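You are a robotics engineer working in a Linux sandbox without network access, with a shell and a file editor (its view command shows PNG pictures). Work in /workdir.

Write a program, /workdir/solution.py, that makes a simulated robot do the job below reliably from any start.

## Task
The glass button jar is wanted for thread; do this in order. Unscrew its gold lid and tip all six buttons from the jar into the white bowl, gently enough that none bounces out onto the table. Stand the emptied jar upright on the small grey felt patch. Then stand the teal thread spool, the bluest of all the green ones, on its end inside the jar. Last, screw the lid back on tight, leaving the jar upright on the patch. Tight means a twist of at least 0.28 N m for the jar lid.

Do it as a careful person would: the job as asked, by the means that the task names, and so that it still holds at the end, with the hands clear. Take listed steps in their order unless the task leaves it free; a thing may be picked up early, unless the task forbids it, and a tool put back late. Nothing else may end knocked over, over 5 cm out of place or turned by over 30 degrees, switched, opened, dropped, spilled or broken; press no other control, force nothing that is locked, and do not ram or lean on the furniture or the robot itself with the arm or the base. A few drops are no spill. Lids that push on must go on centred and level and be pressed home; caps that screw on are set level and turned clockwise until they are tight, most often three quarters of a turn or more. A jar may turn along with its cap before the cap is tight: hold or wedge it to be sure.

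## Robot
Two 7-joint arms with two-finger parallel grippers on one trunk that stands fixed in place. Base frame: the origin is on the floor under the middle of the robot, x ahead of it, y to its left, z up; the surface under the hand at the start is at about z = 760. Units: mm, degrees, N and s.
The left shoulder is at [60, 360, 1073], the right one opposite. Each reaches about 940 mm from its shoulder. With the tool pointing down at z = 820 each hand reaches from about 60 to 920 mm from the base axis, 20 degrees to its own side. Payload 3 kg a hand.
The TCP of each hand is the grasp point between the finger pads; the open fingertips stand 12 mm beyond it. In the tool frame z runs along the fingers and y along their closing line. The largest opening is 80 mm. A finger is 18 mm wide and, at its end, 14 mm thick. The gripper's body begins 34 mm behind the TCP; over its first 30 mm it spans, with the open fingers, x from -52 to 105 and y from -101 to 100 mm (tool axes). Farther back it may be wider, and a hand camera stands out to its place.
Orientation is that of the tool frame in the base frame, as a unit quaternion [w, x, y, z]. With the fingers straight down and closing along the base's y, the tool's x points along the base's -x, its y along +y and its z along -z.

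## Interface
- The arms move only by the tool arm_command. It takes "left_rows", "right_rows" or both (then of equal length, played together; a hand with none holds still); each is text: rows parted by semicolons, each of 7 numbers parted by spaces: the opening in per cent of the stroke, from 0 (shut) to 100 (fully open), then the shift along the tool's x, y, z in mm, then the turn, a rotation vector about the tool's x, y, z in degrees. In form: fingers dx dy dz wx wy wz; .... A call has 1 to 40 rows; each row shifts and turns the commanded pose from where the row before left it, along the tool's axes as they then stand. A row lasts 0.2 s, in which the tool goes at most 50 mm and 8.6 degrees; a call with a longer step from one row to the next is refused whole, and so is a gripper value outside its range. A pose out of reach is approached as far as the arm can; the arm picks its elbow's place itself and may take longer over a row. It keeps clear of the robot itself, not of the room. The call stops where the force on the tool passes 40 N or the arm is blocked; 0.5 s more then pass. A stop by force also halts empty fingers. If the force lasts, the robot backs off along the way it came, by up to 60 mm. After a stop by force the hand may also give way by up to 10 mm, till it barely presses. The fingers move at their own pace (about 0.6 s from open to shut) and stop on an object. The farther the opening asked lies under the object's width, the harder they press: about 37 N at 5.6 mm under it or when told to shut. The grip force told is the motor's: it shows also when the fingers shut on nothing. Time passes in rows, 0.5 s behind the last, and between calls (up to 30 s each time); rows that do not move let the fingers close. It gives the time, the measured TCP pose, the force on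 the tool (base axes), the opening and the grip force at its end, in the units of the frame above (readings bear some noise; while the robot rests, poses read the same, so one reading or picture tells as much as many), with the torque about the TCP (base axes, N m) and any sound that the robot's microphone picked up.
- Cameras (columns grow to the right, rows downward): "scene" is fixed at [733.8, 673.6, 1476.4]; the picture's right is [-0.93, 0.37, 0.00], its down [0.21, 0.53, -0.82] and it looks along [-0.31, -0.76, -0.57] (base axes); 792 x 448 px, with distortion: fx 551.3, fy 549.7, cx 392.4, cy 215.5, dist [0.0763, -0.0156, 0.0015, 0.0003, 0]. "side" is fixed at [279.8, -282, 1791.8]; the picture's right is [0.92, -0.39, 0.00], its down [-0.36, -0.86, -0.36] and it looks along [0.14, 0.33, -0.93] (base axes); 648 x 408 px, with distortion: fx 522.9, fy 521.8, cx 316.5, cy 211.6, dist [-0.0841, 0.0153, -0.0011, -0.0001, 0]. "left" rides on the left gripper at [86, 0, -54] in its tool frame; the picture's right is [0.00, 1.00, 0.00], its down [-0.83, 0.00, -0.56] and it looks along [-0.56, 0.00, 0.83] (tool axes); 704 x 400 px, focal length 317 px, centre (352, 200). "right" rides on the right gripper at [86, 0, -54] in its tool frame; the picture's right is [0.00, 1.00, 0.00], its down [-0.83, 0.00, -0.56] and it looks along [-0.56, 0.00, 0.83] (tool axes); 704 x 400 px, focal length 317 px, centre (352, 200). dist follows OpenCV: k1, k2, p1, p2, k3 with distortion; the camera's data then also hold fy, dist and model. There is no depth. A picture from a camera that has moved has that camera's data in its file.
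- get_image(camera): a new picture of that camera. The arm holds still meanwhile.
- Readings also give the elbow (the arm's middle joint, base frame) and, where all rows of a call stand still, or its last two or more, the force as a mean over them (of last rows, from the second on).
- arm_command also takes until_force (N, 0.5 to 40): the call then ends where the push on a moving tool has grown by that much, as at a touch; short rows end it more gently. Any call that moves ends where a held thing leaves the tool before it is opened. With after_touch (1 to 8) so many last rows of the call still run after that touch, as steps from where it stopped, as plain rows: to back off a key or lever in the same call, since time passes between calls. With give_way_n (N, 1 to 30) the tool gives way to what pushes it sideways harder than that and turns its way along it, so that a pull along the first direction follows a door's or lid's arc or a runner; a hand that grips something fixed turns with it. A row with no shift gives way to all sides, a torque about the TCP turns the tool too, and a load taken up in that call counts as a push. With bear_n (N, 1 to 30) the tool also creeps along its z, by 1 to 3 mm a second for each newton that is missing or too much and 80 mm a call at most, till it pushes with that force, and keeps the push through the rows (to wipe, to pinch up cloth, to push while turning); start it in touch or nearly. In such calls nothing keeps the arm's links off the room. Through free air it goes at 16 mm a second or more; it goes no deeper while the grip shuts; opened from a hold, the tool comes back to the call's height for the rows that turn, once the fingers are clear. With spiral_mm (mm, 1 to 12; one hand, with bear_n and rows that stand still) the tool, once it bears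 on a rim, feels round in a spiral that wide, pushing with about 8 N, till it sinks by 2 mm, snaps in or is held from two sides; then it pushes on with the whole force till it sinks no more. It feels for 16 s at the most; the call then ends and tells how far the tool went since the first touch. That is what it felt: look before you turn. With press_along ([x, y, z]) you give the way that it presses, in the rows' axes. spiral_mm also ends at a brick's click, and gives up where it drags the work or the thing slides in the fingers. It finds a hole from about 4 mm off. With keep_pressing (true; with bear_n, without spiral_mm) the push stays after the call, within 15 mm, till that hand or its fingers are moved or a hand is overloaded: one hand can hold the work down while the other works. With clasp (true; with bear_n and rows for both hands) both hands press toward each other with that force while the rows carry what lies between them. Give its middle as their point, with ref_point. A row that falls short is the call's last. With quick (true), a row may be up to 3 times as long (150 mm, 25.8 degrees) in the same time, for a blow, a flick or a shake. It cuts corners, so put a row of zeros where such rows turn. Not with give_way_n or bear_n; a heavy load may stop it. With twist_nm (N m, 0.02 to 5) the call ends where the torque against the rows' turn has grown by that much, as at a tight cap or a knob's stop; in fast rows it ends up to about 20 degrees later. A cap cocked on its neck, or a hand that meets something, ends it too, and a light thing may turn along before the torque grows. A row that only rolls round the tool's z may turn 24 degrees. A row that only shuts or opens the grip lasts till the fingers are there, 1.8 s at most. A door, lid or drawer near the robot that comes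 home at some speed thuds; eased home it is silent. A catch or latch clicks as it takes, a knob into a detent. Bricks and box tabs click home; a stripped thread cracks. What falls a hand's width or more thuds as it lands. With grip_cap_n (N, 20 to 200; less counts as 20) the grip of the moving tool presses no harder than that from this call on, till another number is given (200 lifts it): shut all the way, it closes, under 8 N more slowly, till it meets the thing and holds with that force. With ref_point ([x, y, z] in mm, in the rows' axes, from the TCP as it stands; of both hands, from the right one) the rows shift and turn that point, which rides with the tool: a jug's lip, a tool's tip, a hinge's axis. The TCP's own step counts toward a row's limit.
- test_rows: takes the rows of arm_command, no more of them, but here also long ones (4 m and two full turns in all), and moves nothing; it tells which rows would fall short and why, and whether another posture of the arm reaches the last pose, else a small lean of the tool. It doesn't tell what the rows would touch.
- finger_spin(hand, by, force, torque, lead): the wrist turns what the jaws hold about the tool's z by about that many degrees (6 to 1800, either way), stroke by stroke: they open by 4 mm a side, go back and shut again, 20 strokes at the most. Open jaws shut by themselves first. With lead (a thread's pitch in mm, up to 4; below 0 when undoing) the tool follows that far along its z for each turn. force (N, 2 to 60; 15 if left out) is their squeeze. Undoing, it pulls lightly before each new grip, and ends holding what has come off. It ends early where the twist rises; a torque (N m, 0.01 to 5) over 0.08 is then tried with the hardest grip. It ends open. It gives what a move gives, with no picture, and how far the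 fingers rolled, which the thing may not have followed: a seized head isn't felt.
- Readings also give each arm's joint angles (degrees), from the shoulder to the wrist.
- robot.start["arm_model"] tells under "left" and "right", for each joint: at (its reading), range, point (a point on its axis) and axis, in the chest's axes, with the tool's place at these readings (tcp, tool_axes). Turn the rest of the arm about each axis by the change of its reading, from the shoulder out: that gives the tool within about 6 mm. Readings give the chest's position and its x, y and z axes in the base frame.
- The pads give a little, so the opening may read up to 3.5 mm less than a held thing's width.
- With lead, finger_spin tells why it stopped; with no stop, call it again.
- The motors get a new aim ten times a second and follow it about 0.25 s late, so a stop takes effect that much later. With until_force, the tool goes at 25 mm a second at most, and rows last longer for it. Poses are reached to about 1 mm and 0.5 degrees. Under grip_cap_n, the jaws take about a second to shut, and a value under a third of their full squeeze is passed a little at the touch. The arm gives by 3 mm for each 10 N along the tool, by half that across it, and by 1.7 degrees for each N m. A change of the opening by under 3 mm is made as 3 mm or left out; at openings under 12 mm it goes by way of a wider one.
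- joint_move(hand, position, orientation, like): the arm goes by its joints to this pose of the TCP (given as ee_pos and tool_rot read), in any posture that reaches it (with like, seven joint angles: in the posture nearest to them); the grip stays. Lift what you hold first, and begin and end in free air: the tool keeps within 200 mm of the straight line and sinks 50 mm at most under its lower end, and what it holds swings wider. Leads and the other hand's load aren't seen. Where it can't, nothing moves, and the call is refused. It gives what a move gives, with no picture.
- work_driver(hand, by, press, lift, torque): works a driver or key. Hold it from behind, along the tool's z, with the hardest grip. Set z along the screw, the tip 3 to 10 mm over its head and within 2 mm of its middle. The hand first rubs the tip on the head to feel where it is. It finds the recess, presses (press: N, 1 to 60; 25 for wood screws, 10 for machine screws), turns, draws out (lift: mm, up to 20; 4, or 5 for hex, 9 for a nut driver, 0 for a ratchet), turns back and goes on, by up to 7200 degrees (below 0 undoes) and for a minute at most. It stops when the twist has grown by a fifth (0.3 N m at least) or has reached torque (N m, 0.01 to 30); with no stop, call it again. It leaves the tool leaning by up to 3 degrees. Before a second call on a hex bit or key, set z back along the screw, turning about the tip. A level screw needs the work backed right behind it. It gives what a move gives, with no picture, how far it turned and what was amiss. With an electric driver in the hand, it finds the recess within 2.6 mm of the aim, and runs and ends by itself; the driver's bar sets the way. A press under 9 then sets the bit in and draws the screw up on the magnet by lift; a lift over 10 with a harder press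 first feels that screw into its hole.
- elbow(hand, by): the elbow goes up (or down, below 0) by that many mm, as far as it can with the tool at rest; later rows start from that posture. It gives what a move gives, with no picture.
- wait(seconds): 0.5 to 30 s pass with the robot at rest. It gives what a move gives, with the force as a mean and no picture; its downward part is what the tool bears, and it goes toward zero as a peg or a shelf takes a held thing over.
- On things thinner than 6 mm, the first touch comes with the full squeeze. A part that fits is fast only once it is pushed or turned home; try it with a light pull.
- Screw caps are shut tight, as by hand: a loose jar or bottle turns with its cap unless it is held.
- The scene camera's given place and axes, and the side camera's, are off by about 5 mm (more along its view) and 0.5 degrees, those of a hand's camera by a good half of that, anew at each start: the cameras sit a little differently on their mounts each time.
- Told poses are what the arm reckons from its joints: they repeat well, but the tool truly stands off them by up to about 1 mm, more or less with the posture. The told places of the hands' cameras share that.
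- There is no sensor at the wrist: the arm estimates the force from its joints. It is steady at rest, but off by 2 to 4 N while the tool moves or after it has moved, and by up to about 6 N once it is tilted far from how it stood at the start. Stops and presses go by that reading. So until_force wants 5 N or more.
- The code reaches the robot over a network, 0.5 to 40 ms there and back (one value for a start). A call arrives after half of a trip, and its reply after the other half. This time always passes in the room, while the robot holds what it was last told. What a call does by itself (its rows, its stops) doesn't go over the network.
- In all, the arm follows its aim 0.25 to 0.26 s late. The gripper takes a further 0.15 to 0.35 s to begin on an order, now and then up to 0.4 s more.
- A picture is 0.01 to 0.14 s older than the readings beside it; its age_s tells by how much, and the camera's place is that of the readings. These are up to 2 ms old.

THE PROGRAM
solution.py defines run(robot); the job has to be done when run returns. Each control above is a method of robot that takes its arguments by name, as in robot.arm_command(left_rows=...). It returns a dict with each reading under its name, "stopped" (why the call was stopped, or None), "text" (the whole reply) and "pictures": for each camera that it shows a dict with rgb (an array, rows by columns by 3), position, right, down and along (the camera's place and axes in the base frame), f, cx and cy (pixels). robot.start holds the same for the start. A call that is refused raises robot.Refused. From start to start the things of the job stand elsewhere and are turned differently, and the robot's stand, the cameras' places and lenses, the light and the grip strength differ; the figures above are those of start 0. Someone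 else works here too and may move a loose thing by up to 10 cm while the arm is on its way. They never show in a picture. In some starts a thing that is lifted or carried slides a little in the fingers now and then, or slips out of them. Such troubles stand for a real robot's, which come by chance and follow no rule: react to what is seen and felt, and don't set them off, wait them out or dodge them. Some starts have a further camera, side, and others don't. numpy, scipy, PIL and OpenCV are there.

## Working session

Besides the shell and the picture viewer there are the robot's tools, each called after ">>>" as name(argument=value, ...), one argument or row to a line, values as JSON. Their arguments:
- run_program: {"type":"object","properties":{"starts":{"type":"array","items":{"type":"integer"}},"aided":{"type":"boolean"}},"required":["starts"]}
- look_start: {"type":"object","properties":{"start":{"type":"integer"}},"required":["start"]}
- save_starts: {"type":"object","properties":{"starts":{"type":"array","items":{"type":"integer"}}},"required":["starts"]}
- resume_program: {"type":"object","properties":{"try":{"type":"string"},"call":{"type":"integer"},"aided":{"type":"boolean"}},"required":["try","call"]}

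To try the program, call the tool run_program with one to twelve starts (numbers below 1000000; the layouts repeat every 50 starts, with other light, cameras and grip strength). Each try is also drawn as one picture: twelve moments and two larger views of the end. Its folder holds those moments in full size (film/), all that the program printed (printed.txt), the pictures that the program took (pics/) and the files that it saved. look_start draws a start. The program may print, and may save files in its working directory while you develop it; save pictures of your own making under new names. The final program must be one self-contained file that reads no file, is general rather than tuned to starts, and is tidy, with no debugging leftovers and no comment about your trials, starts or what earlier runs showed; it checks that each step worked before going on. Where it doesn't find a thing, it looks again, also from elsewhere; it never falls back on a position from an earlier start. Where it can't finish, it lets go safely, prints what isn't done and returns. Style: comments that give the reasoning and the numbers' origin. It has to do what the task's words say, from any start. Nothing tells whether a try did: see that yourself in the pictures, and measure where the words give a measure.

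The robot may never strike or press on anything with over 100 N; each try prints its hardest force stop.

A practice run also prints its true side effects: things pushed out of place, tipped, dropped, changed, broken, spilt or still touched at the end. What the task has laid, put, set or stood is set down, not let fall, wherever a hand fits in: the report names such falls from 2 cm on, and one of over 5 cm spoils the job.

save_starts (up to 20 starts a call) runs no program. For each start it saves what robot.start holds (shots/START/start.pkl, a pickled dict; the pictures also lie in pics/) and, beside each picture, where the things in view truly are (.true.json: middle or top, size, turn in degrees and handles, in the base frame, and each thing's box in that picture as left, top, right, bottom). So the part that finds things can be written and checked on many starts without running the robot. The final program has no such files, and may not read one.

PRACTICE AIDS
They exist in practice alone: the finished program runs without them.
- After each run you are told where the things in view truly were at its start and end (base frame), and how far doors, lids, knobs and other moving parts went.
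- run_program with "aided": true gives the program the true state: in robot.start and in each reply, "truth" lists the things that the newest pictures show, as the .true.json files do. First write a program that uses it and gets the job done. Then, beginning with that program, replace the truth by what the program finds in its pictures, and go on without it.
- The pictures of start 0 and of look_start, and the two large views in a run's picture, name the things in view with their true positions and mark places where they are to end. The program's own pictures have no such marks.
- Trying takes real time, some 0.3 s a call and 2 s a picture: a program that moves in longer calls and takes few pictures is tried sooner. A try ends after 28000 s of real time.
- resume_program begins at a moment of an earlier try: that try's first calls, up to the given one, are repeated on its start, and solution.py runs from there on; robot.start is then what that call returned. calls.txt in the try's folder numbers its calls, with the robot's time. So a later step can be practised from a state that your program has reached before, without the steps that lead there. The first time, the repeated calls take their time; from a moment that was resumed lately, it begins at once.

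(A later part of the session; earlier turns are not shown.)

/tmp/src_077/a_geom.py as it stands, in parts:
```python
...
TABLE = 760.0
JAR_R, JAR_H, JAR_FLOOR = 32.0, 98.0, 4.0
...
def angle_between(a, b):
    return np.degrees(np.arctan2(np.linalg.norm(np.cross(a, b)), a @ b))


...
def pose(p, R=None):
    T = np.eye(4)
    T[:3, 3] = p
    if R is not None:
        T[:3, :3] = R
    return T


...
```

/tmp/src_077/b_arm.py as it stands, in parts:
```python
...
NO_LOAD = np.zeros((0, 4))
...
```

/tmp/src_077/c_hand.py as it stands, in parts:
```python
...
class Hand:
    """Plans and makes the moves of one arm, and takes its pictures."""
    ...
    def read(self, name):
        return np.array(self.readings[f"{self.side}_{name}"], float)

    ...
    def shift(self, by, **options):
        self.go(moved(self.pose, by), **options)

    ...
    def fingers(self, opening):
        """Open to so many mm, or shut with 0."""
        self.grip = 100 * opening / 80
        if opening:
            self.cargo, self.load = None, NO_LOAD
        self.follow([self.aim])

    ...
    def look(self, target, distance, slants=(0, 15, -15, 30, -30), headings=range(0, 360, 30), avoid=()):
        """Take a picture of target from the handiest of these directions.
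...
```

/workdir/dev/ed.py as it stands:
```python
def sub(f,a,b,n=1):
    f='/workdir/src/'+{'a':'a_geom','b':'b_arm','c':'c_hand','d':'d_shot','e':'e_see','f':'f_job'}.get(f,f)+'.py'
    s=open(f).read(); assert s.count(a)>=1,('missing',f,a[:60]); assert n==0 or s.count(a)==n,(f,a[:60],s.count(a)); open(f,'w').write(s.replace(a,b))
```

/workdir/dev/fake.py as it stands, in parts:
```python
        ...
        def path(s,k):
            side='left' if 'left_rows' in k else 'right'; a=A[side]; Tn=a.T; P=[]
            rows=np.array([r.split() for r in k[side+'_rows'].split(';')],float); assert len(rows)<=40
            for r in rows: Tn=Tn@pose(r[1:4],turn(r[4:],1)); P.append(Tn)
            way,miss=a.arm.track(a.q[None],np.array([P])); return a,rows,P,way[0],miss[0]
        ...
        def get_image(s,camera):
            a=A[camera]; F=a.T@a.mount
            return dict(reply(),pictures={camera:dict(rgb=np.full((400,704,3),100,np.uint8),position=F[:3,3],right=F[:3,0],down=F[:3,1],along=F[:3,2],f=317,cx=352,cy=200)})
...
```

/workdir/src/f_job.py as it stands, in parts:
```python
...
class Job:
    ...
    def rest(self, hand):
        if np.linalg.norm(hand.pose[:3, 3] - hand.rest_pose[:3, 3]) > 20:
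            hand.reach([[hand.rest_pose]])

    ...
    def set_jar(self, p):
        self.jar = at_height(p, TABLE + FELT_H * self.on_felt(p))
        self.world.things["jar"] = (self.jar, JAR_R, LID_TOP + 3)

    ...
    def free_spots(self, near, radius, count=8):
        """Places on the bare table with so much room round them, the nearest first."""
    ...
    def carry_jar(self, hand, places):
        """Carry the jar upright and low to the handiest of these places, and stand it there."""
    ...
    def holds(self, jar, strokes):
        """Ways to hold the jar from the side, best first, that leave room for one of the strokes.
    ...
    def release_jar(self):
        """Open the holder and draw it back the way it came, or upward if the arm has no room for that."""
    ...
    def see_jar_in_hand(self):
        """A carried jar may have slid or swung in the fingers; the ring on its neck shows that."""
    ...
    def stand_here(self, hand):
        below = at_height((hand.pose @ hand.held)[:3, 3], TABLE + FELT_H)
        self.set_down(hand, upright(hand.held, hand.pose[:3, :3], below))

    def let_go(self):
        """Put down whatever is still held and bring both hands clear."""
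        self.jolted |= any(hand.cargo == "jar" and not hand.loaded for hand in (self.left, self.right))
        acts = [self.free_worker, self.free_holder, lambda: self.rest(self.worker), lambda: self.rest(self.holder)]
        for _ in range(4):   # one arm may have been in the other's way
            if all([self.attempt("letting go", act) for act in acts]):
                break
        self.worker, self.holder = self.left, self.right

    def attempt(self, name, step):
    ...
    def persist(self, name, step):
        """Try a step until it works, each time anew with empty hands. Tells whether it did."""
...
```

>>> resume_program(
  try="082_start311",
  call=215,
  aided=true,
)

```text
start 311: the program ran to its end; ended at 343 s after 23 calls; force stops 0; side effects: button jar tipped; damping bowl tipped; damping bowl was pushed out of place; picture: runs/085_start311/film.png
truly, at the start (base frame, mm): button jar middle [206.0, -6.0, 809.0], turned 170.0 degrees; damping bowl middle [327.0, -196.0, 786.0], turned 15.0 degrees; button middle [192.0, -4.0, 766.0], turned 170.0 degrees; button middle [211.0, -19.0, 766.0], turned -150.0 degrees; button middle [215.0, 5.0, 766.0], turned -110.0 degrees; button middle [197.0, -17.0, 769.0], turned -70.0 degrees; button middle [220.0, -8.0, 769.0], turned -30.0 degrees; button middle [201.0, 7.0, 769.0], turned 10.0 degrees; felt patch middle [396.0, 453.0, 761.0], turned 163.0 degrees; thread spool middle [708.0, 139.0, 778.0], turned 31.0 degrees; snap press lever middle [712.0, -210.0, 1070.0], turned to -0.0 degrees (shut 0.0, open 32.0); handwheel middle [655.0, 581.0, 975.0], turned to -0.0 degrees (shut 0.0, open 360.0); bobbin winder shaft middle [645.0, 640.0, 1039.0], turned to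 0.0 degrees (shut 0.0, open 360.0); stitch length dial middle [594.0, 651.0, 978.0], turned to -20.0 degrees (shut -60.0, open 60.0); bobbin winder lever middle [637.0, 692.0, 1043.0], slid to 0.0 (shut 0.0, open 20.0); press ram middle [772.0, -210.0, 922.0], slid to -0.0 (shut 0.0, open 39.0)
truly, at the end (base frame, mm): button jar middle [268.0, -173.0, 808.0], turned -126.0 degrees; damping bowl middle [304.0, -187.0, 799.0], turned 23.0 degrees; button middle [272.0, -185.0, 786.0], turned -111.0 degrees; button middle [295.0, -196.0, 788.0], turned 172.0 degrees; button middle [268.0, -178.0, 784.0], turned -159.0 degrees; button middle [288.0, -174.0, 788.0], turned 103.0 degrees; felt patch middle [396.0, 453.0, 761.0], turned 163.0 degrees; thread spool middle [708.0, 139.0, 778.0], turned 31.0 degrees; tailors chalk middle [502.0, -269.0, 763.0], turned -70.0 degrees; tape dispenser middle [620.0, -280.0, 787.0], turned -8.0 degrees; jar lid middle [389.0, 155.0, 767.0], turned -120.0 degrees; snap fastener middle [641.0, -143.0, 766.0], turned -90.0 degrees; snap fastener middle [648.0, -101.0, 766.0], turned -90.0 degrees; sticky tape roll middle [642.0, -283.0, 805.0], turned -8.0 degrees; snap tray middle [660.0, -125.0, 767.0], turned -94.0 degrees; snap fastener middle [670.0, -149.0, 766.0], turned -90.0 degrees
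truly, parts that move: snap press lever turns from 0 (shut) to 32 (open) degrees: -0 at the start, -0 to -0 on the way, -0 at the end; handwheel turns from 0 (shut) to 360 (open) degrees: -0 at the start, -0 to -0 on the way, -0 at the end; bobbin winder shaft turns from 0 (shut) to 360 (open) degrees: 0 at the start, 0 to 0 on the way, 0 at the end; stitch length dial turns from -60 (shut) to 60 (open) degrees: -20 at the start, -20 to -20 on the way, -20 at the end; bobbin winder lever slides from 0 (shut) to 20 (open) mm: 0 at the start, 0 to 0 on the way, 0 at the end; press ram slides from 0 (shut) to 39 (open) mm: -0 at the start, -0 to -0 on the way, -0 at the end; stitch pattern dial turns from -60 (shut) to 60 (open) degrees: -60 at the start, -60 to -60 on the way, -60 at the end; power switch slides from 0 (shut) to 22 (open) mm: 0 at the start, 0 to 0 on the way, 0 at the end
(np.float64(0.011030131266630909), -60, -25)
[ 295.7 -136.7  902.8] [ 296.3 -136.3  862.9]
3 [ 297.7 -138.   861.7] 61.5 36.0 [0.1, -0.1, -2.1] None (array([-1.8,  0.6,  9.4]), 94) ([327.0, -196.0, 786.0], 0) [49.9, -0.1, -13.3, 153.3, 18.9, 52.7, -97.3]
6 [ 298.6 -140.3  859.3] 61.5 35.8 [-0.9, 0.7, -1.6] None (array([-1.5,  0.5,  9.1]), 98) ([327.0, -196.0, 786.0], 0) [49.0, 0.5, -14.0, 153.4, 22.8, 52.9, -103.5]
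9 [ 300.  -142.7  858.5] 61.5 36.0 [-1.2, -0.8, -1.0] None (array([-1.7,  0.8,  8.8]), 102) ([327.0, -196.0, 786.0], 0) [48.0, 1.2, -14.8, 153.1, 26.3, 54.2, -109.0]
12 [ 301.9 -144.1  857.6] 61.5 36.1 [-2.2, 0.8, -2.7] None (array([-2.2,  1.6,  8.7]), 107) ([327.0, -196.0, 786.0], 0) [46.7, 2.2, -15.6, 152.5, 30.2, 56.0, -114.7]
15 [ 302.6 -146.7  857.9] 61.5 35.7 [-2.4, -1.1, 0.0] None (array([-1.9,  0.8,  9. ]), 111) ([327.0, -196.0, 786.0], 0) [45.5, 3.1, -16.2, 151.9, 32.9, 58.3, -119.9]
18 [ 304.5 -149.6  858.3] 61.5 35.6 [-1.7, 0.4, -3.1] None (array([-2.3,  0.3,  8.8]), 115) ([327.0, -196.0, 786.0], 0) [44.1, 4.3, -16.9, 151.1, 35.5, 60.8, -125.2]
21 [ 306.8 -152.5  859.3] 61.5 36.3 [-1.3, -1.2, -0.8] None (array([-2.3,  0.8,  8.4]), 120) ([327.0, -196.0, 786.0], 0) [42.5, 5.7, -17.6, 150.0, 37.8, 64.0, -130.3]
24 [ 308.4 -156.   860.1] 61.5 36.4 [-1.3, -0.5, -1.0] None (array([-2.4,  0.9,  9. ]), 124) ([327.0, -196.0, 786.0], 0) [40.8, 7.2, -18.2, 148.9, 39.7, 67.3, -134.2]
27 [ 310.2 -158.7  862.4] 61.5 36.2 [-3.1, 0.6, 0.2] None (array([-2. ,  1.1,  8.5]), 128) ([327.0, -196.0, 786.0], 0) [39.2, 8.9, -18.7, 147.6, 41.1, 71.1, -138.4]
30 [ 311.8 -162.7  864.2] 62.6 0.1 [-1.2, 1.0, -1.0] None (array([38.1,  7. , 35.6]), 117) ([318.0, -191.0, 794.0], 21) [37.3, 10.7, -19.1, 146.4, 42.4, 74.9, -142.7]
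33 [ 311.9 -162.7  864.2] 52.2 0.0 [-1.0, 1.0, -1.0] stopped in row 1 (right hand): the held thing left the tool; the commanded pose is now the measured one (array([37.2, 18.3, 58.9]), 97) ([304.0, -187.0, 799.0], 43) [37.4, 10.6, -19.1, 146.4, 42.4, 74.9, -142.7]
```

```bash
cd /workdir; cp dev/solution_082.py solution.py; sed -n 1,274p src/e_see.py
```

```text
# ---------------------------------------------------------------- finding things

def ramp(value, zero, one):
    return ((value - zero) / (one - zero)).clip(0, 1)


def goldness(shot):
    """The gold measures 0.4 to 0.8 in yellow, the jar's cream label and the floor under 0.25."""
    _, yellow, green = shot.tones(0.8)
    return ramp(yellow, 0.15, 0.45) * ramp(green, -0.42, -0.28) * ramp(green, 0.2, 0.08)


def thin_gold(shot, place):
    """Goldness of what is as thin as the neck's ring at that place. The lid may lie right behind it."""
    gold = goldness(shot)
    size = int(9 * shot.focal[0] / np.linalg.norm(place - shot.place))
    return gold - ndimage.grey_opening(gold, (size, size))


def greens(shot, sigma):
    """How surely a pixel is green thread, and how blue that green is (0 none, 1 cyan)."""
    r, g, b = blur(shot.rgb, sigma).transpose(2, 0, 1)
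    green = ramp(np.log((g + 8) / (r + 8)), 0.15, 0.5) * (g > 0.95 * b)
    return green, (b - r) / np.maximum(g - r, 6)


def tealness(shot, divide):
    """How surely a pixel is green thread with a blueness over divide."""
    return greens(shot, 0.8)[0] * ramp(greens(shot, 1.5)[1], divide - 0.1, divide + 0.05)


def circle(radius, z=0.0):
    a = np.linspace(0, 2 * np.pi, 60, endpoint=False)
    return np.column_stack([radius * np.cos(a), radius * np.sin(a), np.full(60, z)])


# Points whose hull is each thing's outline, in its own frame. The lid's origin is the middle of its
# top, the jar's that of its base, the spool's its centre with z along the core.
LID_SHAPE = np.vstack([circle(LID_R), circle(LID_R, -LID_H)])
CAPPED_SHAPE = np.vstack([circle(LID_R), circle(LID_R - 0.5, RING_H - LID_TOP)])
RING_SHAPE = circle(RING_R, RING_H)
JAR_SHAPE = np.vstack([circle(JAR_R + 1), circle(JAR_R + 1, 70), circle(LID_R + 1, LID_TOP + 1)])
SPOOL_SHAPE = np.vstack([circle(SPOOL_R - inset, end * (SPOOL_L / 2 - short))   # edges rounded by 5 mm
                         for end in (-1, 1) for inset, short in ((0, 5), (1.5, 1.5), (5, 0))])


def outline(shot, points):
    """Sides of the convex outline of points in the picture: starts, vectors, outward normals."""
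    uv = shot.project(points)
    corners = uv[cv2.convexHull(uv.astype(np.float32), returnPoints=False)[:, 0]]
    sides = np.roll(corners, -1, 0) - corners
    return corners, sides, unit(sides[:, ::-1] * (1, -1))


def fit_outline(views, shape, T, slack, search, ridge=False, axes=np.eye(3)):
    """Move a shape from the pose T until its outline lies on the edge of a score image.

    views are (shot, score) pairs, with the score high inside the thing, or along a thin ridge.
    slack is how far each of the shifts along, and turns about, the axes may be expected to go.
    search is how many mm off the outline may be. Gives the pose and the share of the visible
    outline that was found.
    """
    def placed(x):
        x = x * slack
        return pose(T[:3, 3] + axes @ x[:3], turn(axes @ x[3:], 1) @ T[:3, :3])

    def offsets(x):
        points = shape @ placed(x)[:3, :3].T + placed(x)[:3, 3]
        parts = []
        for (shot, _), edge in zip(views, edges):
            corners, _, normals = outline(shot, points)
            parts.append((edge @ normals.T - (corners * normals).sum(1)).max(1))
        return np.concatenate(parts)

    def misfit(x):
        # Edges far off the outline belong to something else and count less and less. Neighbouring
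        # edge points err together, so all of them count as about a dozen good to a pixel.
        d = offsets(x) / spread
        return np.append(0.3 * spread * np.sign(d) * np.sqrt(np.log1p(d * d)), x)

    slack, x = np.array(slack, float), np.zeros(6)
    for width in (search, search, search / 2, search / 4, 0):
        edges, tried = [], 0
        for shot, score in views:
            corners, sides, normals = outline(shot, shape @ placed(x)[:3, :3].T + placed(x)[:3, 3])
            ends = np.cumsum(np.linalg.norm(sides, axis=1))
            along = (np.arange(150) + 0.5) * ends[-1] / 150
            i = np.searchsorted(ends, along)
            spots = corners[i] + sides[i] - unit(sides[i]) * (ends[i] - along)[:, None]
            per_mm = shot.focal[0] / max((placed(x)[:3, :3] @ shape.mean(0) + placed(x)[:3, 3] - shot.place)
                                         @ shot.frame[:3, 2], 30)
            reach = 4 + width * per_mm
            t = np.arange(-reach, reach + 0.1, 0.25)
            profiles = sample(score, spots[:, None] + t[:, None] * normals[i][:, None])
            if ridge:   # matched to the ring's 3 mm wire
                response = ndimage.gaussian_filter1d(profiles, 4 * max(per_mm, 1), axis=1)
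            else:       # a full step comes out near 1
                response = -16 * ndimage.gaussian_filter1d(profiles, 4, axis=1, order=1)
            best = (response * np.exp(-0.5 * (t / reach) ** 2)).argmax(1)
            edge = spots + t[best, None] * normals[i]
            shown = sample(shot.shown, np.stack([spots, edge])).min(0) > 0.99
            found = shown & (response[np.arange(150), best] > 0.15) & (abs(t[best]) < reach - 0.5)
            edges.append(edge[found])
            tried += shown.sum()
        if sum(map(len, edges)) < 20:
            return T, 0.0
        spread = max(1.0, reach / 5)
        x = least_squares(misfit, x, max_nfev=15).x
    return placed(x), (abs(offsets(x)) < max(1.5, 0.7 * per_mm)).sum() / max(tried, 50)


def correlate(image, kernel):
    return cv2.filter2D(image.astype(np.float32), -1, kernel.astype(np.float32), borderType=cv2.BORDER_CONSTANT)


def stencil(reach, scale):
    steps = scale * np.arange(-int(reach / scale), int(reach / scale) + 1)
    return np.meshgrid(steps, steps, indexing="ij")


def mean_under(values, valid, kernel, least=0.6):
    """Mean of the valid values under a kernel; where less than least of it is seen, it fades."""
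    return correlate(values * valid, kernel) / np.maximum(correlate(valid, kernel), least * kernel.sum())


def peak(score, points):
    i = np.unravel_index(score.argmax(), score.shape)
    return points[i], score[i]


ON_TABLE = (5, 5, 0.01, 0.01, 0.01, 0.01)   # slack of a thing that stands at a known height
ANY_HEIGHT = (5, 5, 10, 0.01, 0.01, 0.01)
ANY_WAY = (5, 5, 5, 8, 8, 8)


def find_lid(shot, z, near, reach, shape=LID_SHAPE, slack=ON_TABLE):
    """Pose of a gold lid whose top is at about the level z, or None."""
    gold = goldness(shot)
    values, valid, points = shot.plan(gold, z, near, reach + 40, 2.0)
    radius = np.hypot(*stencil(40, 2.0))
    score = mean_under(values, valid, radius < LID_R - 2) - mean_under(values, valid, abs(radius - LID_R - 8) < 4)
    for _ in range(3):
        centre, match = peak(score, points)
        if match < 0.35:
            break
        T, share = fit_outline([(shot, gold)], shape, pose(centre), slack, 10)
        if share > 0.6:
            return T
        score[apart(points, centre) < 40] = 0
    return None


def open_side_up(shot, top):
    """Whether a slanting view looks into the lid. Over its flat top the yellow varies by 0.2 at the
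    most, and across the hollow with its deep gold wall by 0.55 or more."""
    values, valid, points = shot.plan(shot.tones(1.0)[1], top[2], top, LID_R, 1.0)
    return np.ptp(np.percentile(values[valid & (apart(points, top) < LID_R - 5)], (5, 95))) > 0.37


def find_ring(shot, base, near, reach, slack=ON_TABLE):
    """Pose of the open jar, standing at the level base, from the gold ring on its neck; or None."""
    gold = thin_gold(shot, at_height(near, base + RING_H))
    values, valid, points = shot.plan(gold, base + RING_H, near, reach + 40, 1.5)
    off = np.hypot(*stencil(36, 1.5)) - RING_R
    wire, within, without = (mean_under(values, valid, abs(off - d) < 2) for d in (0, -7, 7))
    centre, match = peak(wire - np.maximum(within, without), points)
    T, share = fit_outline([(shot, gold)], RING_SHAPE, pose(at_height(centre, base)), slack, 6, ridge=True)
    return T if match > 0.1 and share > 0.55 else None


def find_held_ring(shot, hand, jar):
    """Pose of the open jar in the fingers of a hand, near the pose jar; or None.

    The pads let it slide along the tool's x and z and swing about its y, and in no other way.
    """
    axes, ring = hand[:3, :3], jar @ pose(RING_H * Z)
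    gold = thin_gold(shot, ring[:3, 3])
    x, z = stencil(30, 2.0)
    middles = ring[:3, 3] + np.outer(x, axes[:, 0]) + np.outer(z, axes[:, 2])
    best = (-1, ring)
    for angle in range(-32, 33, 4):
        R = turn(axes[:, 1], angle) @ ring[:3, :3]
        uv = shot.project(middles[:, None] + circle(RING_R) @ R.T)
        seen = sample(shot.shown, uv)
        middle, match = peak((sample(gold, uv) * seen).sum(1) / np.maximum(seen.sum(1), 45), middles)
        best = max(best, (match, pose(middle, R)), key=lambda b: b[0])
    T, share = fit_outline([(shot, gold)], circle(RING_R), best[1], (4, 1, 4, 1, 8, 1), 4, True, axes)
    return T @ pose(-RING_H * Z) if share > 0.6 else None


def slopes(shot, z, near, reach, scale):
    """Plan view of the sharp edges (gradient per mm), of brightness and of colourfulness.

    Shadows have soft borders, and taking out the blurred gradient drops them.
    """
    light, yellow, green = shot.tones(0.7)
    values, valid, points = shot.plan(np.dstack([light, np.hypot(yellow, green)]), z, near, reach, scale)
    light, colour = values.transpose(2, 0, 1)
    dx, dy = np.gradient(blur(light, 0.8) - blur(light, 3), scale)
    return dx, dy, light, blur(colour, 2), ndimage.binary_erosion(valid, iterations=2), points


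def find_bowl(shot, near, reach, least=0.7):
    """Pose of the bowl's foot, or None, and its match.

    White on white, it shows by its rim, of which the share least has to be in view.
    """
    dx, dy, light, colour, valid, points = slopes(shot, TABLE + BOWL_H, near, reach + 70, 1.5)
    if not valid.any():
        return None, 0.0
    weight = valid * (dx * dx + dy * dy) / (dx * dx + dy * dy + 0.003 ** 2)
    x, y = stencil(66, 1.5)
    radius = np.hypot(x, y)
    rim = abs(radius - BOWL_R + 1) < 2.5
    # Even multiples of the angle let dark-to-light and light-to-dark edges count alike, and three
    # of them make the match sharp in direction: a rim scores over 0.44, other things up to 0.3.
    score = sum(correlate(weight * wave(k * np.arctan2(dy, dx)), rim * wave(k * np.arctan2(y, x)))
                for k in (2, 4, 6) for wave in (np.cos, np.sin)) / 3
    score /= np.maximum(correlate(valid, rim), least * rim.sum())
    white = (colour < 0.15) & (light > np.percentile(light[valid], 75) - 0.9)
    score *= ramp(mean_under(white, valid, abs(radius - 50) < 8, 0.8 * least), 0.3, 0.7)
    centre, match = peak(score * (points[..., 0] > GRID_ORIGIN[0] + 60) * (apart(points, near) < reach + 10), points)
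    # With so little room to stray in, a close search can trust a weaker match.
    return pose(at_height(centre, TABLE)) if match > (0.36 if reach > 30 else 0.25) else None, match


def find_felt(shot, near, reach, jar=None, was=None):
    """Pose of the felt's top, or None, and its match.

    It is a plain and colourless rectangle, darker than the table by 0.4 to 1 in log brightness.
    Most of its border has to be in view, unless the jar is close enough to hide it. One corner alone
    fits two ways, so a match counts for less the more it differs from the felt's last pose, was.
    """
    dx, dy, light, colour, valid, points = slopes(shot, TABLE + FELT_H, near, reach + 70, 2.0)
    if not valid.any():
        return None, 0.0
    least = 0.7 if jar is None else np.interp(apart(points, jar), (40, 130, 180), (0.3, 0.4, 0.7))
    size = np.sqrt(dx * dx + dy * dy + 0.015 ** 2)
    dx, dy = dx / size * valid, dy / size * valid
    grey = (colour < 0.2) * (size < 0.03) * (abs(light - np.percentile(light[valid], 75) + 0.8) < 0.55)
    x, y = stencil(68, 2.0)
    best = (0, 0, None)
    for heading in range(0, 180, 4):
        u, v = toward(heading)[:2], toward(heading + 90)[:2]
        a, b = x * u[0] + y * u[1], x * v[0] + y * v[1]
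        over_a, over_b = abs(a) - FELT_SIZE[0] / 2, abs(b) - FELT_SIZE[1] / 2
        border = abs(np.maximum(over_a, over_b)) < 2
        normal = np.where((over_a > over_b)[..., None], np.sign(a)[..., None] * u, np.sign(b)[..., None] * v)
        score = ((correlate(dx, border * normal[..., 0]) + correlate(dy, border * normal[..., 1]))
                 / np.maximum(correlate(valid, border), least * border.sum()))
        inside = abs(np.maximum(over_a, over_b) + 9) < 4
        score *= mean_under(grey, valid, inside, least - 0.25)
        belief = score if was is None else (score * np.interp(apart(points, was[:3, 3]), (8, 20), (1, 0.85))
                                            * (1 if abs(toward(heading) @ was[:3, 0]) > 0.9 else 0.65))
        match, weight = peak(belief, score)
        best = max(best, (weight, match, pose(peak(belief, points)[0], turn(Z, heading))), key=lambda b: b[0])
    _, match, T = best
    return T if match > (0.55 if reach > 150 else 0.5) else None, match


def buttons_in(shot, jar):
    """Whether anything shows on the floor of the jar, seen from straight above.

    Buttons that slid back mostly stand on edge along the wall, so the level of their middles counts.
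    Even so, 15 square mm of each stand out: by 0.13 in log brightness if it is black or white, else
    by 0.1 in yellowness. The felt under the bare glass stays below 0.11 and 0.03.
    """
    values, _, points = shot.plan(np.dstack(shot.tones(0.7)[:2]), jar[2] + JAR_FLOOR + 11, jar, 32, 0.5)
    floor = (apart(points, jar) < 27.5).astype(np.float32)[..., None]
    around = blur(values * floor, 6) / np.maximum(blur(floor, 6), 1e-3)[..., None]
    marked = abs(blur(floor * (values - around), 1.4)) > (0.115, 0.06)
    return marked.sum((0, 1)).max() * 0.5 ** 2 > 15
```

```bash
cd /workdir && sed -n 1,215p src/d_shot.py; sed -n 120,175p dev/dbg.py
```

```text
# ---------------------------------------------------------------- pictures

def told_pose(picture):
    return pose(picture["position"], np.transpose([picture[k] for k in ("right", "down", "along")]))


def blur(image, sigma):
    return cv2.GaussianBlur(image, (0, 0), sigma)


def sample(image, uv):
    """Image values at pixel places; pixel (0, 0) has its middle at (0.5, 0.5)."""
    flat = (uv.reshape(-1, uv.shape[-2], 2) - 0.5).astype(np.float32)
    values = cv2.remap(image, flat, None, cv2.INTER_LINEAR, borderMode=cv2.BORDER_REPLICATE)
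    return values.reshape(uv.shape[:-1] + image.shape[2:])


def table_tint(picture):
    """Channel gains that make the table grey; it fills the brighter half of a view from above."""
    rgb = blur(picture["rgb"].astype(np.float32), 2).reshape(-1, 3)
    level = rgb.mean(1)
    colour = np.median(rgb[(level > np.median(level[rgb.max(1) < 245])) & (rgb.max(1) < 245)], 0)
    return (colour.mean() / colour).astype(np.float32)


class Shot:
    """One picture with its camera's place, white-balanced, and with hidden parts marked."""

    def __init__(self, picture, correction, gains):
        self.told = told_pose(picture)
        self.frame = self.told @ correction
        self.focal = np.array([picture["f"], picture.get("fy", picture["f"])], float)
        self.centre = np.array([picture["cx"], picture["cy"]], float)
        rgb = np.ascontiguousarray(picture["rgb"])
        if picture.get("dist") is not None:
            K = np.vstack([np.column_stack([np.diag(self.focal), self.centre]), Z])
            rgb = cv2.undistort(rgb, K, np.array(picture["dist"], float))
        # Balancing must not tint what is burnt out, so all channels are cut at the same level.
        self.rgb = np.minimum(rgb * gains, 255 * gains.min()).astype(np.float32)
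        self.shown = np.zeros(rgb.shape[:2], np.float32)
        self.shown[2:-2, 2:-2] = 1

    @property
    def place(self):
        return self.frame[:3, 3]

    def project(self, points):
        local = (points - self.place) @ self.frame[:3, :3]
        return self.centre + self.focal * local[..., :2] / np.maximum(local[..., 2:], 1)

    def hit(self, uv, z):
        """Where the lines of sight through these pixels meet the level z."""
        flat = (np.asarray(uv) - self.centre) / self.focal
        sight = np.concatenate([flat, np.ones_like(flat[..., :1])], -1) @ self.frame[:3, :3].T
        return self.place + sight * (z - self.place[2]) / np.minimum(sight[..., 2:], -1e-3)

    def cover(self, points):
        """Mask of the pixels inside the outline of a convex solid."""
        mask = np.zeros(self.shown.shape, np.uint8)
        if ((points - self.place) @ self.frame[:3, 2]).min() > 5:
            cv2.fillConvexPoly(mask, cv2.convexHull(self.project(points).astype(np.int32)), 1)
        return mask > 0

    def hide_gripper(self, T, opening, margin):
        """Mark what a gripper at T hides: pads, slanting shanks and body, grown by margin mm."""
        m, inner = margin, opening / 2
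        solids = [[(x, side * y, z) for x in (-9 - m, 9 + m) for y, z in section]
                  for side in (-1, 1) for section in (
                      [(y, z) for y in (inner - m, inner + 14 + m) for z in (12 + m, -8 - m)],
                      [(inner + 4 - m, -8), (inner + 16 + m, -4), (inner + 14 - m, -36), (inner + 38 + m, -36)])]
        solids.append([(x, y, z) for x in (-20, 20) for y in (-100, 100) for z in (-34, -110)])
        for solid in solids:
            self.shown[self.cover(np.array(solid) @ T[:3, :3].T + T[:3, 3])] = 0

    def plan(self, image, z, centre, reach, scale):
        """The image as seen straight from above at level z: values, where they are valid, places."""
        steps = np.arange(-reach, reach + scale, scale)
        points = np.dstack([*np.meshgrid(centre[0] + steps, centre[1] + steps, indexing="ij"),
                            np.full((len(steps),) * 2, z)])
        uv = self.project(points)
        return sample(image, uv), sample(self.shown, uv) > 0.99, points

    def tones(self, sigma):
        """Log brightness, and how yellow and how green each pixel is, free of the exposure."""
        r, g, b = np.log(blur(self.rgb, sigma) + 8).transpose(2, 0, 1)
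        return (r + g + b) / 3, (r + g) / 2 - b, g - r


    except Exception:
        print(traceback.format_exc()[-900:]); log(traceback.format_exc())
QUIET = ('attempt', 'persist', 'on_felt', 'set_jar', 'set_lid', 'set_spool', 'set_bowl', 'level_paths', 'over_mouth', 'into_mouth', 'free_spots', 'jar_in', 'locate')
BRIEF = ('spool_grips',)
GLOBALS = ('find_lid', 'find_ring', 'find_bowl', 'find_felt', 'find_spool', 'camera_correction', 'bluest_green', 'fit_outline', 'spool_stirred')
def work(job, robot, first):
    global Job
    keep = Job
    class Skip:
        def __init__(s, r): s.on = False
        def __getattr__(s, k):
            f = getattr(job, k)
            def g():
                if k == first: s.on = True
                if s.on: return f()
            return g if k in ('survey', 'open_jar', 'pour', 'check_empty', 'jar_to_felt', 'spool_to_jar', 'close_jar', 'leave_jar') else f
    Job = Skip
    _real_run(robot)
```

```bash
cd /workdir && ls runs/079_start*/state_*pour.st; cat dev/x_jolt.py; cat dev/ld.py; grep -n "^[A-Z_, ]* = " src/a_geom.py | head -30; grep -n "^def \|^class " src/a_geom.py src/b_arm.py; grep -n "def rock_jar" -A32 src/f_job.py; du -sh runs; df -h . | tail -1
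```

```text
runs/079_start209/state_118_pour.st
runs/079_start212/state_118_pour.st
runs/079_start213/state_119_pour.st
runs/079_start214/state_117_pour.st
runs/079_start251/state_115_pour.st
runs/079_start260/state_119_pour.st
runs/079_start261/state_199_pour.st
runs/079_start264/state_118_pour.st
runs/079_start281/state_116_pour.st
runs/079_start289/state_118_pour.st
def EXTRA(job, robot):
    # drop the closed jar once, as a slip would
    carry, N = Job.carry_jar, [0]
    def carry2(j, hand, places):
        if N[0] == 0:
            N[0] = 1; hand.grip = 100.0; hand.follow([hand.aim]); hand.width = 200; raise Trouble('dropped')
        return carry(j, hand, places)
    Job.carry_jar = carry2
    work(job, robot, 'leave_jar')
# exec: job_from(state file, poses call) builds a Job offline
exec(open('/workdir/dev/vt.py').read()); exec(open('/workdir/src/f_job.py').read())
def job_from(st,call=None):
    d,hands,world,start=pickle.load(open(st,'rb')); run=os.path.dirname(st); call=call or int(os.path.basename(st).split('_')[1])
    s=pickle.load(open('/workdir/shots/0/start.pkl','rb')); s.update(start)
    class R: start=s
    job=Job(R); job.__dict__.update(d); job.world.__dict__.update(world)
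    l=[l for l in open(run+'/poses.txt') if int(l.split()[0])<=call][-1]
    for h,q in zip((job.left,job.right),re.findall(r'q(\[[^]]*\])',l)):
        h.__dict__.update(hands[h.side]); T=h.arm.tcp(np.radians(eval(q)))
        h.readings.update({h.side+'_joint angles':eval(q),h.side+'_ee_pos':T[:3,3],h.side+'_tool_rot':np.roll(Rotation.from_matrix(T[:3,:3]).as_quat(),1)})
    return job
19:TABLE = 760.0
20:JAR_R, JAR_H, JAR_FLOOR = 32.0, 98.0, 4.0
21:RING_R, RING_H = 25.4, 82.0          # centre line of the gold ring that stays on the neck
22:LID_R, LID_H, LID_TOP = 27.0, 15.0, 101.0
23:BOWL_R, BOWL_H = 60.0, 51.0
24:FELT_SIZE, FELT_H = (103.0, 73.0), 3.0
25:SPOOL_R, SPOOL_L, STUB = 17.5, 49.0, 3.5   # wound body, and the core that stands out at each end
26:X, Y, Z = np.eye(3)
70:    T = np.eye(4)
src/a_geom.py:29:class Trouble(Exception):
src/a_geom.py:35:def unit(v):
src/a_geom.py:39:def turn(axis, degrees):
src/a_geom.py:43:def toward(heading):
src/a_geom.py:47:def heading_of(v):
src/a_geom.py:51:def angle_between(a, b):
src/a_geom.py:55:def swing(a, b):
src/a_geom.py:60:def at_height(p, z):
src/a_geom.py:64:def apart(a, b):
src/a_geom.py:69:def pose(p, R=None):
src/a_geom.py:77:def moved(T, shift):
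src/a_geom.py:81:def backed(T, distance):
src/a_geom.py:86:def spun(T, centre, degrees):
src/a_geom.py:91:def tool(heading, lean=0.0):
src/a_geom.py:99:def densify(poses, step, twist):
src/b_arm.py:24:def about(axis, angles):
src/b_arm.py:36:def wrap(angle, middle=0.0):
src/b_arm.py:40:class Arm:
src/b_arm.py:136:def grid_points():
src/b_arm.py:141:def cell_of(p):
src/b_arm.py:145:class World:
920:    def rock_jar(self):
921-        """Stand a leaning spool up. With the jar on its side the spool comes to lie along the glass,
922-        and it stays there while the jar is slowly stood up again."""
923-        holder = self.holder
924-        holds = self.plan_hold(())
925-        self.rest(self.worker)
926-        self.hold_jar(holds)
927-        self.lift_jar()
928-        inward = unit(at_height(holder.arm.shoulder - self.jar, 0))   # a stretched arm has to draw in first
929-        paths = [[holder.pose] + laying_over(moved(holder.pose @ holder.held, shift), h, holder.held)
930-                 for h in range(0, 360, 30) for shift in (0 * Z, 120 * inward + 50 * Z)]
931-        ranked = holder.rank(paths, from_here=True, bias=[(path[-1][2, 3] - TABLE) / 30 for path in paths])
932-        path = next((paths[i] for _, i, _ in ranked if holder.can_follow(paths[i])), None)
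933-        if path is None:
934-            raise Trouble("no room to rock the jar")
935-        holder.go(*path, step=10, twist=4)
936-        holder.go(*path[::-1], step=6, twist=2.5)
937-        self.see_jar_in_hand()
938-        self.stand_here(holder)
939-        self.release_jar()
940-        self.rest(holder)
941-
942-    def spool_to_jar(self):
943-        self.rest(self.holder)
944-        self.jar_to_felt()
945-        if self.spool_in_jar() is None:
946-            self.insert_spool()
947-        self.keep_spool_upright()
948-
949-    def keep_spool_upright(self):
950-        for _ in range(3):
951-            lean = self.spool_in_jar()
952-            if lean is None:
24G	runs
/dev/vda        252G   33G   49G  41% /
```

```bash
cd /workdir && python3 - <<'E'
exec(open('dev/ed.py').read())
sub('f','''        holder = self.holder
        lifted = holder.loaded and self.hold is None
        if lifted and not self.carry_jar(holder, self.free_spots(holder.pose[:3, 3], JAR_R + 20)):
            self.stand_here(holder)
        if lifted or holder.pose[2, 3] < TABLE + 100:
            self.release_jar()
        elif holder.cargo:
            holder.fingers(80)
''','''        holder = self.holder
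        lifted = holder.loaded and self.hold is None
        if lifted:
            if not holder.holds(2 * JAR_R):   # it has slid on to its shoulder, 66 to 82 mm up, or to its neck
                height = np.interp(holder.read("opening"), (47, 59), (90, 70))
                holder.held = holder.held @ pose((np.linalg.inv(holder.held)[2, 3] - height) * Z)
            self.see_jar_in_hand()
            landed = (holder.pose @ holder.held)[2, 3] < TABLE + 5
            if landed or not self.carry_jar(holder, self.free_spots(holder.pose[:3, 3], JAR_R + 20)):
                self.stand_here(holder)
        if lifted or holder.pose[2, 3] < TABLE + 100:
            self.release_jar()
        elif holder.cargo:   # the lost jar may lie just under the fingers
            holder.cargo, holder.load = None, NO_LOAD
            holder.shift(60 * Z)
            holder.fingers(80)
''')
sub('f','''        self.jolted |= any(hand.cargo == "jar" and not hand.loaded for hand in (self.left, self.right))
        acts = [self.free_worker, self.free_holder, lambda: self.rest(self.worker), lambda: self.rest(self.holder)]
''','''        lost = [hand for hand in (self.left, self.right) if hand.cargo == "jar" and not hand.loaded]
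        for hand in lost:
            self.jolted = True
            self.set_jar((hand.pose @ hand.held)[:3] @ (0, 0, JAR_H / 2, 1))
        # A hand that could not put its load down stays where it is: at rest it would tip the jar.
        acts = [self.free_worker, self.free_holder,
                *(lambda hand=hand: hand.loaded or self.rest(hand) for hand in (self.worker, self.holder))]
''')
E
cat > dev/x_drop.py <<'E'
DROP=int(open('/workdir/dev/drop.txt').read().split()[0]); MODE=open('/workdir/dev/drop.txt').read().split()[1]
def EXTRA(job, robot):
    # let the jar go once at a given tilt, as a slip would
    follow, N = Hand.follow, [0]
    def follow2(h, path, **k):
        if N[0] == 0 and h.cargo == 'jar' and len(path) > 1:
            tilts = [angle_between((T @ h.held)[:3, 2], Z) for T in path]
            if max(tilts) >= DROP:
                N[0] = 1; i = next(i for i, t in enumerate(tilts) if t >= DROP - 1)
                follow(h, path[:i + 1], **k); h.grip = 85.0; follow(h, [h.aim]); h.grip = 0.0; follow(h, [h.aim])
                h.readings.update(robot.wait(seconds=1))
                return 'the held thing left the tool (test)'
        return follow(h, path, **k)
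    Hand.follow = follow2
    def show():
        for t in robot.get_image(camera='scene').get('truth') or []:
            if t['name'] in ('button jar', 'damping bowl'): print('  ', t['name'], t['centre'], t['tilt'])
    if MODE == 'look':
        job.attempt('pour', job.pour); show(); job.let_go(); show()
        places = []
        for slants in ((0,), (25, -25), (25, -25), (25, -25)):
            places.append(job.worker.look(job.jar + 30 * Z, 280, slants, avoid=places).place)
    else:
        job.persist('pour', job.pour); job.persist('check', job.check_empty); show(); print(job.flaws)
E
echo 130 look > dev/drop.txt; ./mk d runs/079_start209/state_118_pour.st pour dev/x_drop.py
```

```text
2492 solution.py
```

>>> resume_program(
  try="079_start209",
  call=118,
  aided=true,
)

```text
start 209: the program ran to its end; ended at 228 s after 33 calls; force stops 0; side effects: none; picture: runs/086_start209/film.png
truly, at the start (base frame, mm): button jar middle [297.0, 55.0, 809.0], turned -135.0 degrees; damping bowl middle [406.0, -236.0, 786.0], turned 43.0 degrees; button middle [287.0, 45.0, 766.0], turned -135.0 degrees; button middle [310.0, 51.0, 766.0], turned -95.0 degrees; button middle [301.0, 42.0, 769.0], turned -15.0 degrees; button middle [307.0, 65.0, 769.0], turned 25.0 degrees; button middle [284.0, 58.0, 769.0], turned 65.0 degrees; felt patch middle [377.0, 398.0, 761.0], turned -38.0 degrees; thread spool middle [758.0, 89.0, 778.0], turned 31.0 degrees; snap press lever middle [762.0, -260.0, 1070.0], turned to -0.0 degrees (shut 0.0, open 32.0); handwheel middle [705.0, 531.0, 975.0], turned to -0.0 degrees (shut 0.0, open 360.0); lint roller middle [619.0, 346.0, 785.0], turned 1.0 degrees; press ram middle [822.0, -260.0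, 922.0], slid to -0.0 (shut 0.0, open 39.0); stitch length dial middle [644.0, 601.0, 978.0], turned to -20.0 degrees (shut -60.0, open 60.0); moss green thread spool middle [568.0, 228.0, 775.0], turned 34.0 degrees; bobbin winder shaft middle [695.0, 590.0, 1039.0], turned to 0.0 degrees (shut 0.0, open 360.0)
truly, at the end (base frame, mm): button jar middle [296.0, -120.0, 809.0], turned -125.0 degrees; damping bowl middle [406.0, -236.0, 786.0], turned 44.0 degrees; button middle [394.0, -226.0, 769.0], turned 94.0 degrees; button middle [418.0, -251.0, 772.0], turned 120.0 degrees; button middle [421.0, -236.0, 769.0], turned -20.0 degrees; button middle [378.0, -241.0, 773.0], turned 23.0 degrees; button middle [398.0, -240.0, 773.0], turned -62.0 degrees; button middle [397.0, -251.0, 769.0], turned 18.0 degrees; felt patch middle [377.0, 398.0, 761.0], turned -38.0 degrees; thread spool middle [758.0, 89.0, 778.0], turned 31.0 degrees; tailors chalk middle [552.0, -319.0, 763.0], turned -70.0 degrees; leaf green thread spool middle [640.0, 19.0, 777.0], turned 33.0 degrees; snap fastener middle [691.0, -193.0, 766.0], turned -90.0 degrees; taped bottle green thread spool middle [609.0, 66.0, 777.0], turned 34.0 degrees; snap fastener middle [698.0, -151.0, 766.0], turned -90.0 degrees; tape dispenser middle [670.0, -330.0, 787.0], turned -8.0 degrees
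truly, parts that move: snap press lever turns from 0 (shut) to 32 (open) degrees: -0 at the start, -0 to -0 on the way, -0 at the end; handwheel turns from 0 (shut) to 360 (open) degrees: -0 at the start, -0 to -0 on the way, -0 at the end; press ram slides from 0 (shut) to 39 (open) mm: -0 at the start, -0 to -0 on the way, -0 at the end; stitch length dial turns from -60 (shut) to 60 (open) degrees: -20 at the start, -20 to -20 on the way, -20 at the end; bobbin winder shaft turns from 0 (shut) to 360 (open) degrees: 0 at the start, 0 to 0 on the way, 0 at the end; stitch pattern dial turns from -60 (shut) to 60 (open) degrees: -60 at the start, -60 to -60 on the way, -60 at the end; power switch slides from 0 (shut) to 22 (open) mm: 0 at the start, 0 to 0 on the way, 0 at the end; bobbin winder lever slides from 0 (shut) to 20 (open) mm: 0 at the start, 0 to 0 on the way, 0 at the end
While pour: the right hand was stopped: the held thing left the tool (test)
   button jar [296.0, -120.0, 809.0] 0
   damping bowl [406.0, -236.0, 786.0] 0
   button jar [296.0, -120.0, 809.0] 0
   damping bowl [406.0, -236.0, 786.0] 0
```

```bash
cd /workdir && ./lg 086 0 200 | head -50; grep -c . runs/086_start209/poses.txt; cut -d' ' -f1,2,9-12 runs/086_start209/poses.txt | sed -n 8,22p
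```

```text
 118 0.0 pour 
 121 187.2 lift_jar 
 122 188.3 see_jar_in_hand 
 123 188.3 shot 123_see_jar_in_hand_right.pkl
 123 188.3 <see_jar_in_hand -> . 
 123 188.3 jar_is_firm 
 123 188.3 <jar_is_firm -> True 
 123 188.3 plan_pour 
 124 188.3 <plan_pour -> ((-80,-25),[4]) 
 125 194.5 tip (-80,-25) True
 125 194.5 see_jar_in_hand 
 126 194.5 shot 126_see_jar_in_hand_right.pkl
 126 194.5 <see_jar_in_hand -> . 
 126 194.5 find_bowl [405. -235.5 760.] 15 -> (T[404. -233.5 760.] ,0.47) 
 126 194.5 jar_is_firm 
 126 194.5 <jar_is_firm -> True 
 127 197.6 see_jar_in_hand 
 128 197.6 shot 128_see_jar_in_hand_right.pkl
 128 197.6 <see_jar_in_hand -> . 
 128 197.6 find_bowl [404. -233.5 760.] 15 -> (T[406. -237.5 760.] ,0.54) 
 128 197.6 jar_is_firm 
 128 197.6 <jar_is_firm -> True 
 129 199.6 see_jar_in_hand 
 130 199.6 shot 130_see_jar_in_hand_right.pkl
 130 199.6 <see_jar_in_hand -> . 
 130 199.6 find_bowl [406. -237.5 760.] 15 -> (T[406.5 -237. 760.] ,0.70) 
 130 199.6 jar_is_firm 
 130 199.6 <jar_is_firm -> True 
 134 209.8 !! tip the right hand was stopped: the held thing left the tool (test)
 134 209.8 !! pour the right hand was stopped: the held thing left the tool (test)
 135 209.8 let_go 
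 135 209.8 free_worker 
 135 209.8 free_holder 
 137 212.0 right.fingers 80 opening 79.9 
 144 221.6 shot 144_x_left.pkl
 146 222.9 shot 146_x_left.pkl
 148 224.7 shot 148_x_left.pkl
 151 227.7 shot 151_x_left.pkl
22
131 arm_c R [401.4,-196.7,882.4] o62.9 F[0.2,0.4,-2.0]
132 arm_c R [401.4,-196.8,882.4] o67.7 F[0.3,0.3,-0.9]
133 arm_c R [401.4,-196.8,882.4] o0.0 F[0.3,0.2,-0.7]
134 wait R [401.4,-196.8,882.4] o0.0 F[0.3,0.1,-0.7]
136 arm_c R [401.7,-197.0,943.2] o0.0 F[0.5,-1.7,1.0]
137 arm_c R [401.7,-197.1,942.9] o79.9 F[0.1,-1.6,0.4]
138 joint R [401.8,-293.2,1016.8] o79.9 F[0.2,0.6,-1.2]
139 joint R [369.6,-399.6,1082.9] o79.9 F[-0.6,0.4,0.3]
140 joint R [299.7,-500.0,1150.4] o79.9 F[-0.9,-0.2,1.6]
142 joint R [300.2,-499.9,1150.2] o79.9 F[0.3,0.3,0.5]
143 joint R [299.8,-500.3,1150.2] o79.9 F[-0.8,0.0,0.8]
145 joint R [300.4,-499.5,1150.2] o79.9 F[-0.2,-0.8,0.9]
147 joint R [299.8,-500.2,1150.1] o79.9 F[0.8,-1.1,-1.3]
149 joint R [300.0,-500.0,1150.1] o79.9 F[1.2,-0.8,-0.8]
150 joint R [300.0,-500.0,1150.2] o79.9 F[1.3,-0.7,-1.6]
```

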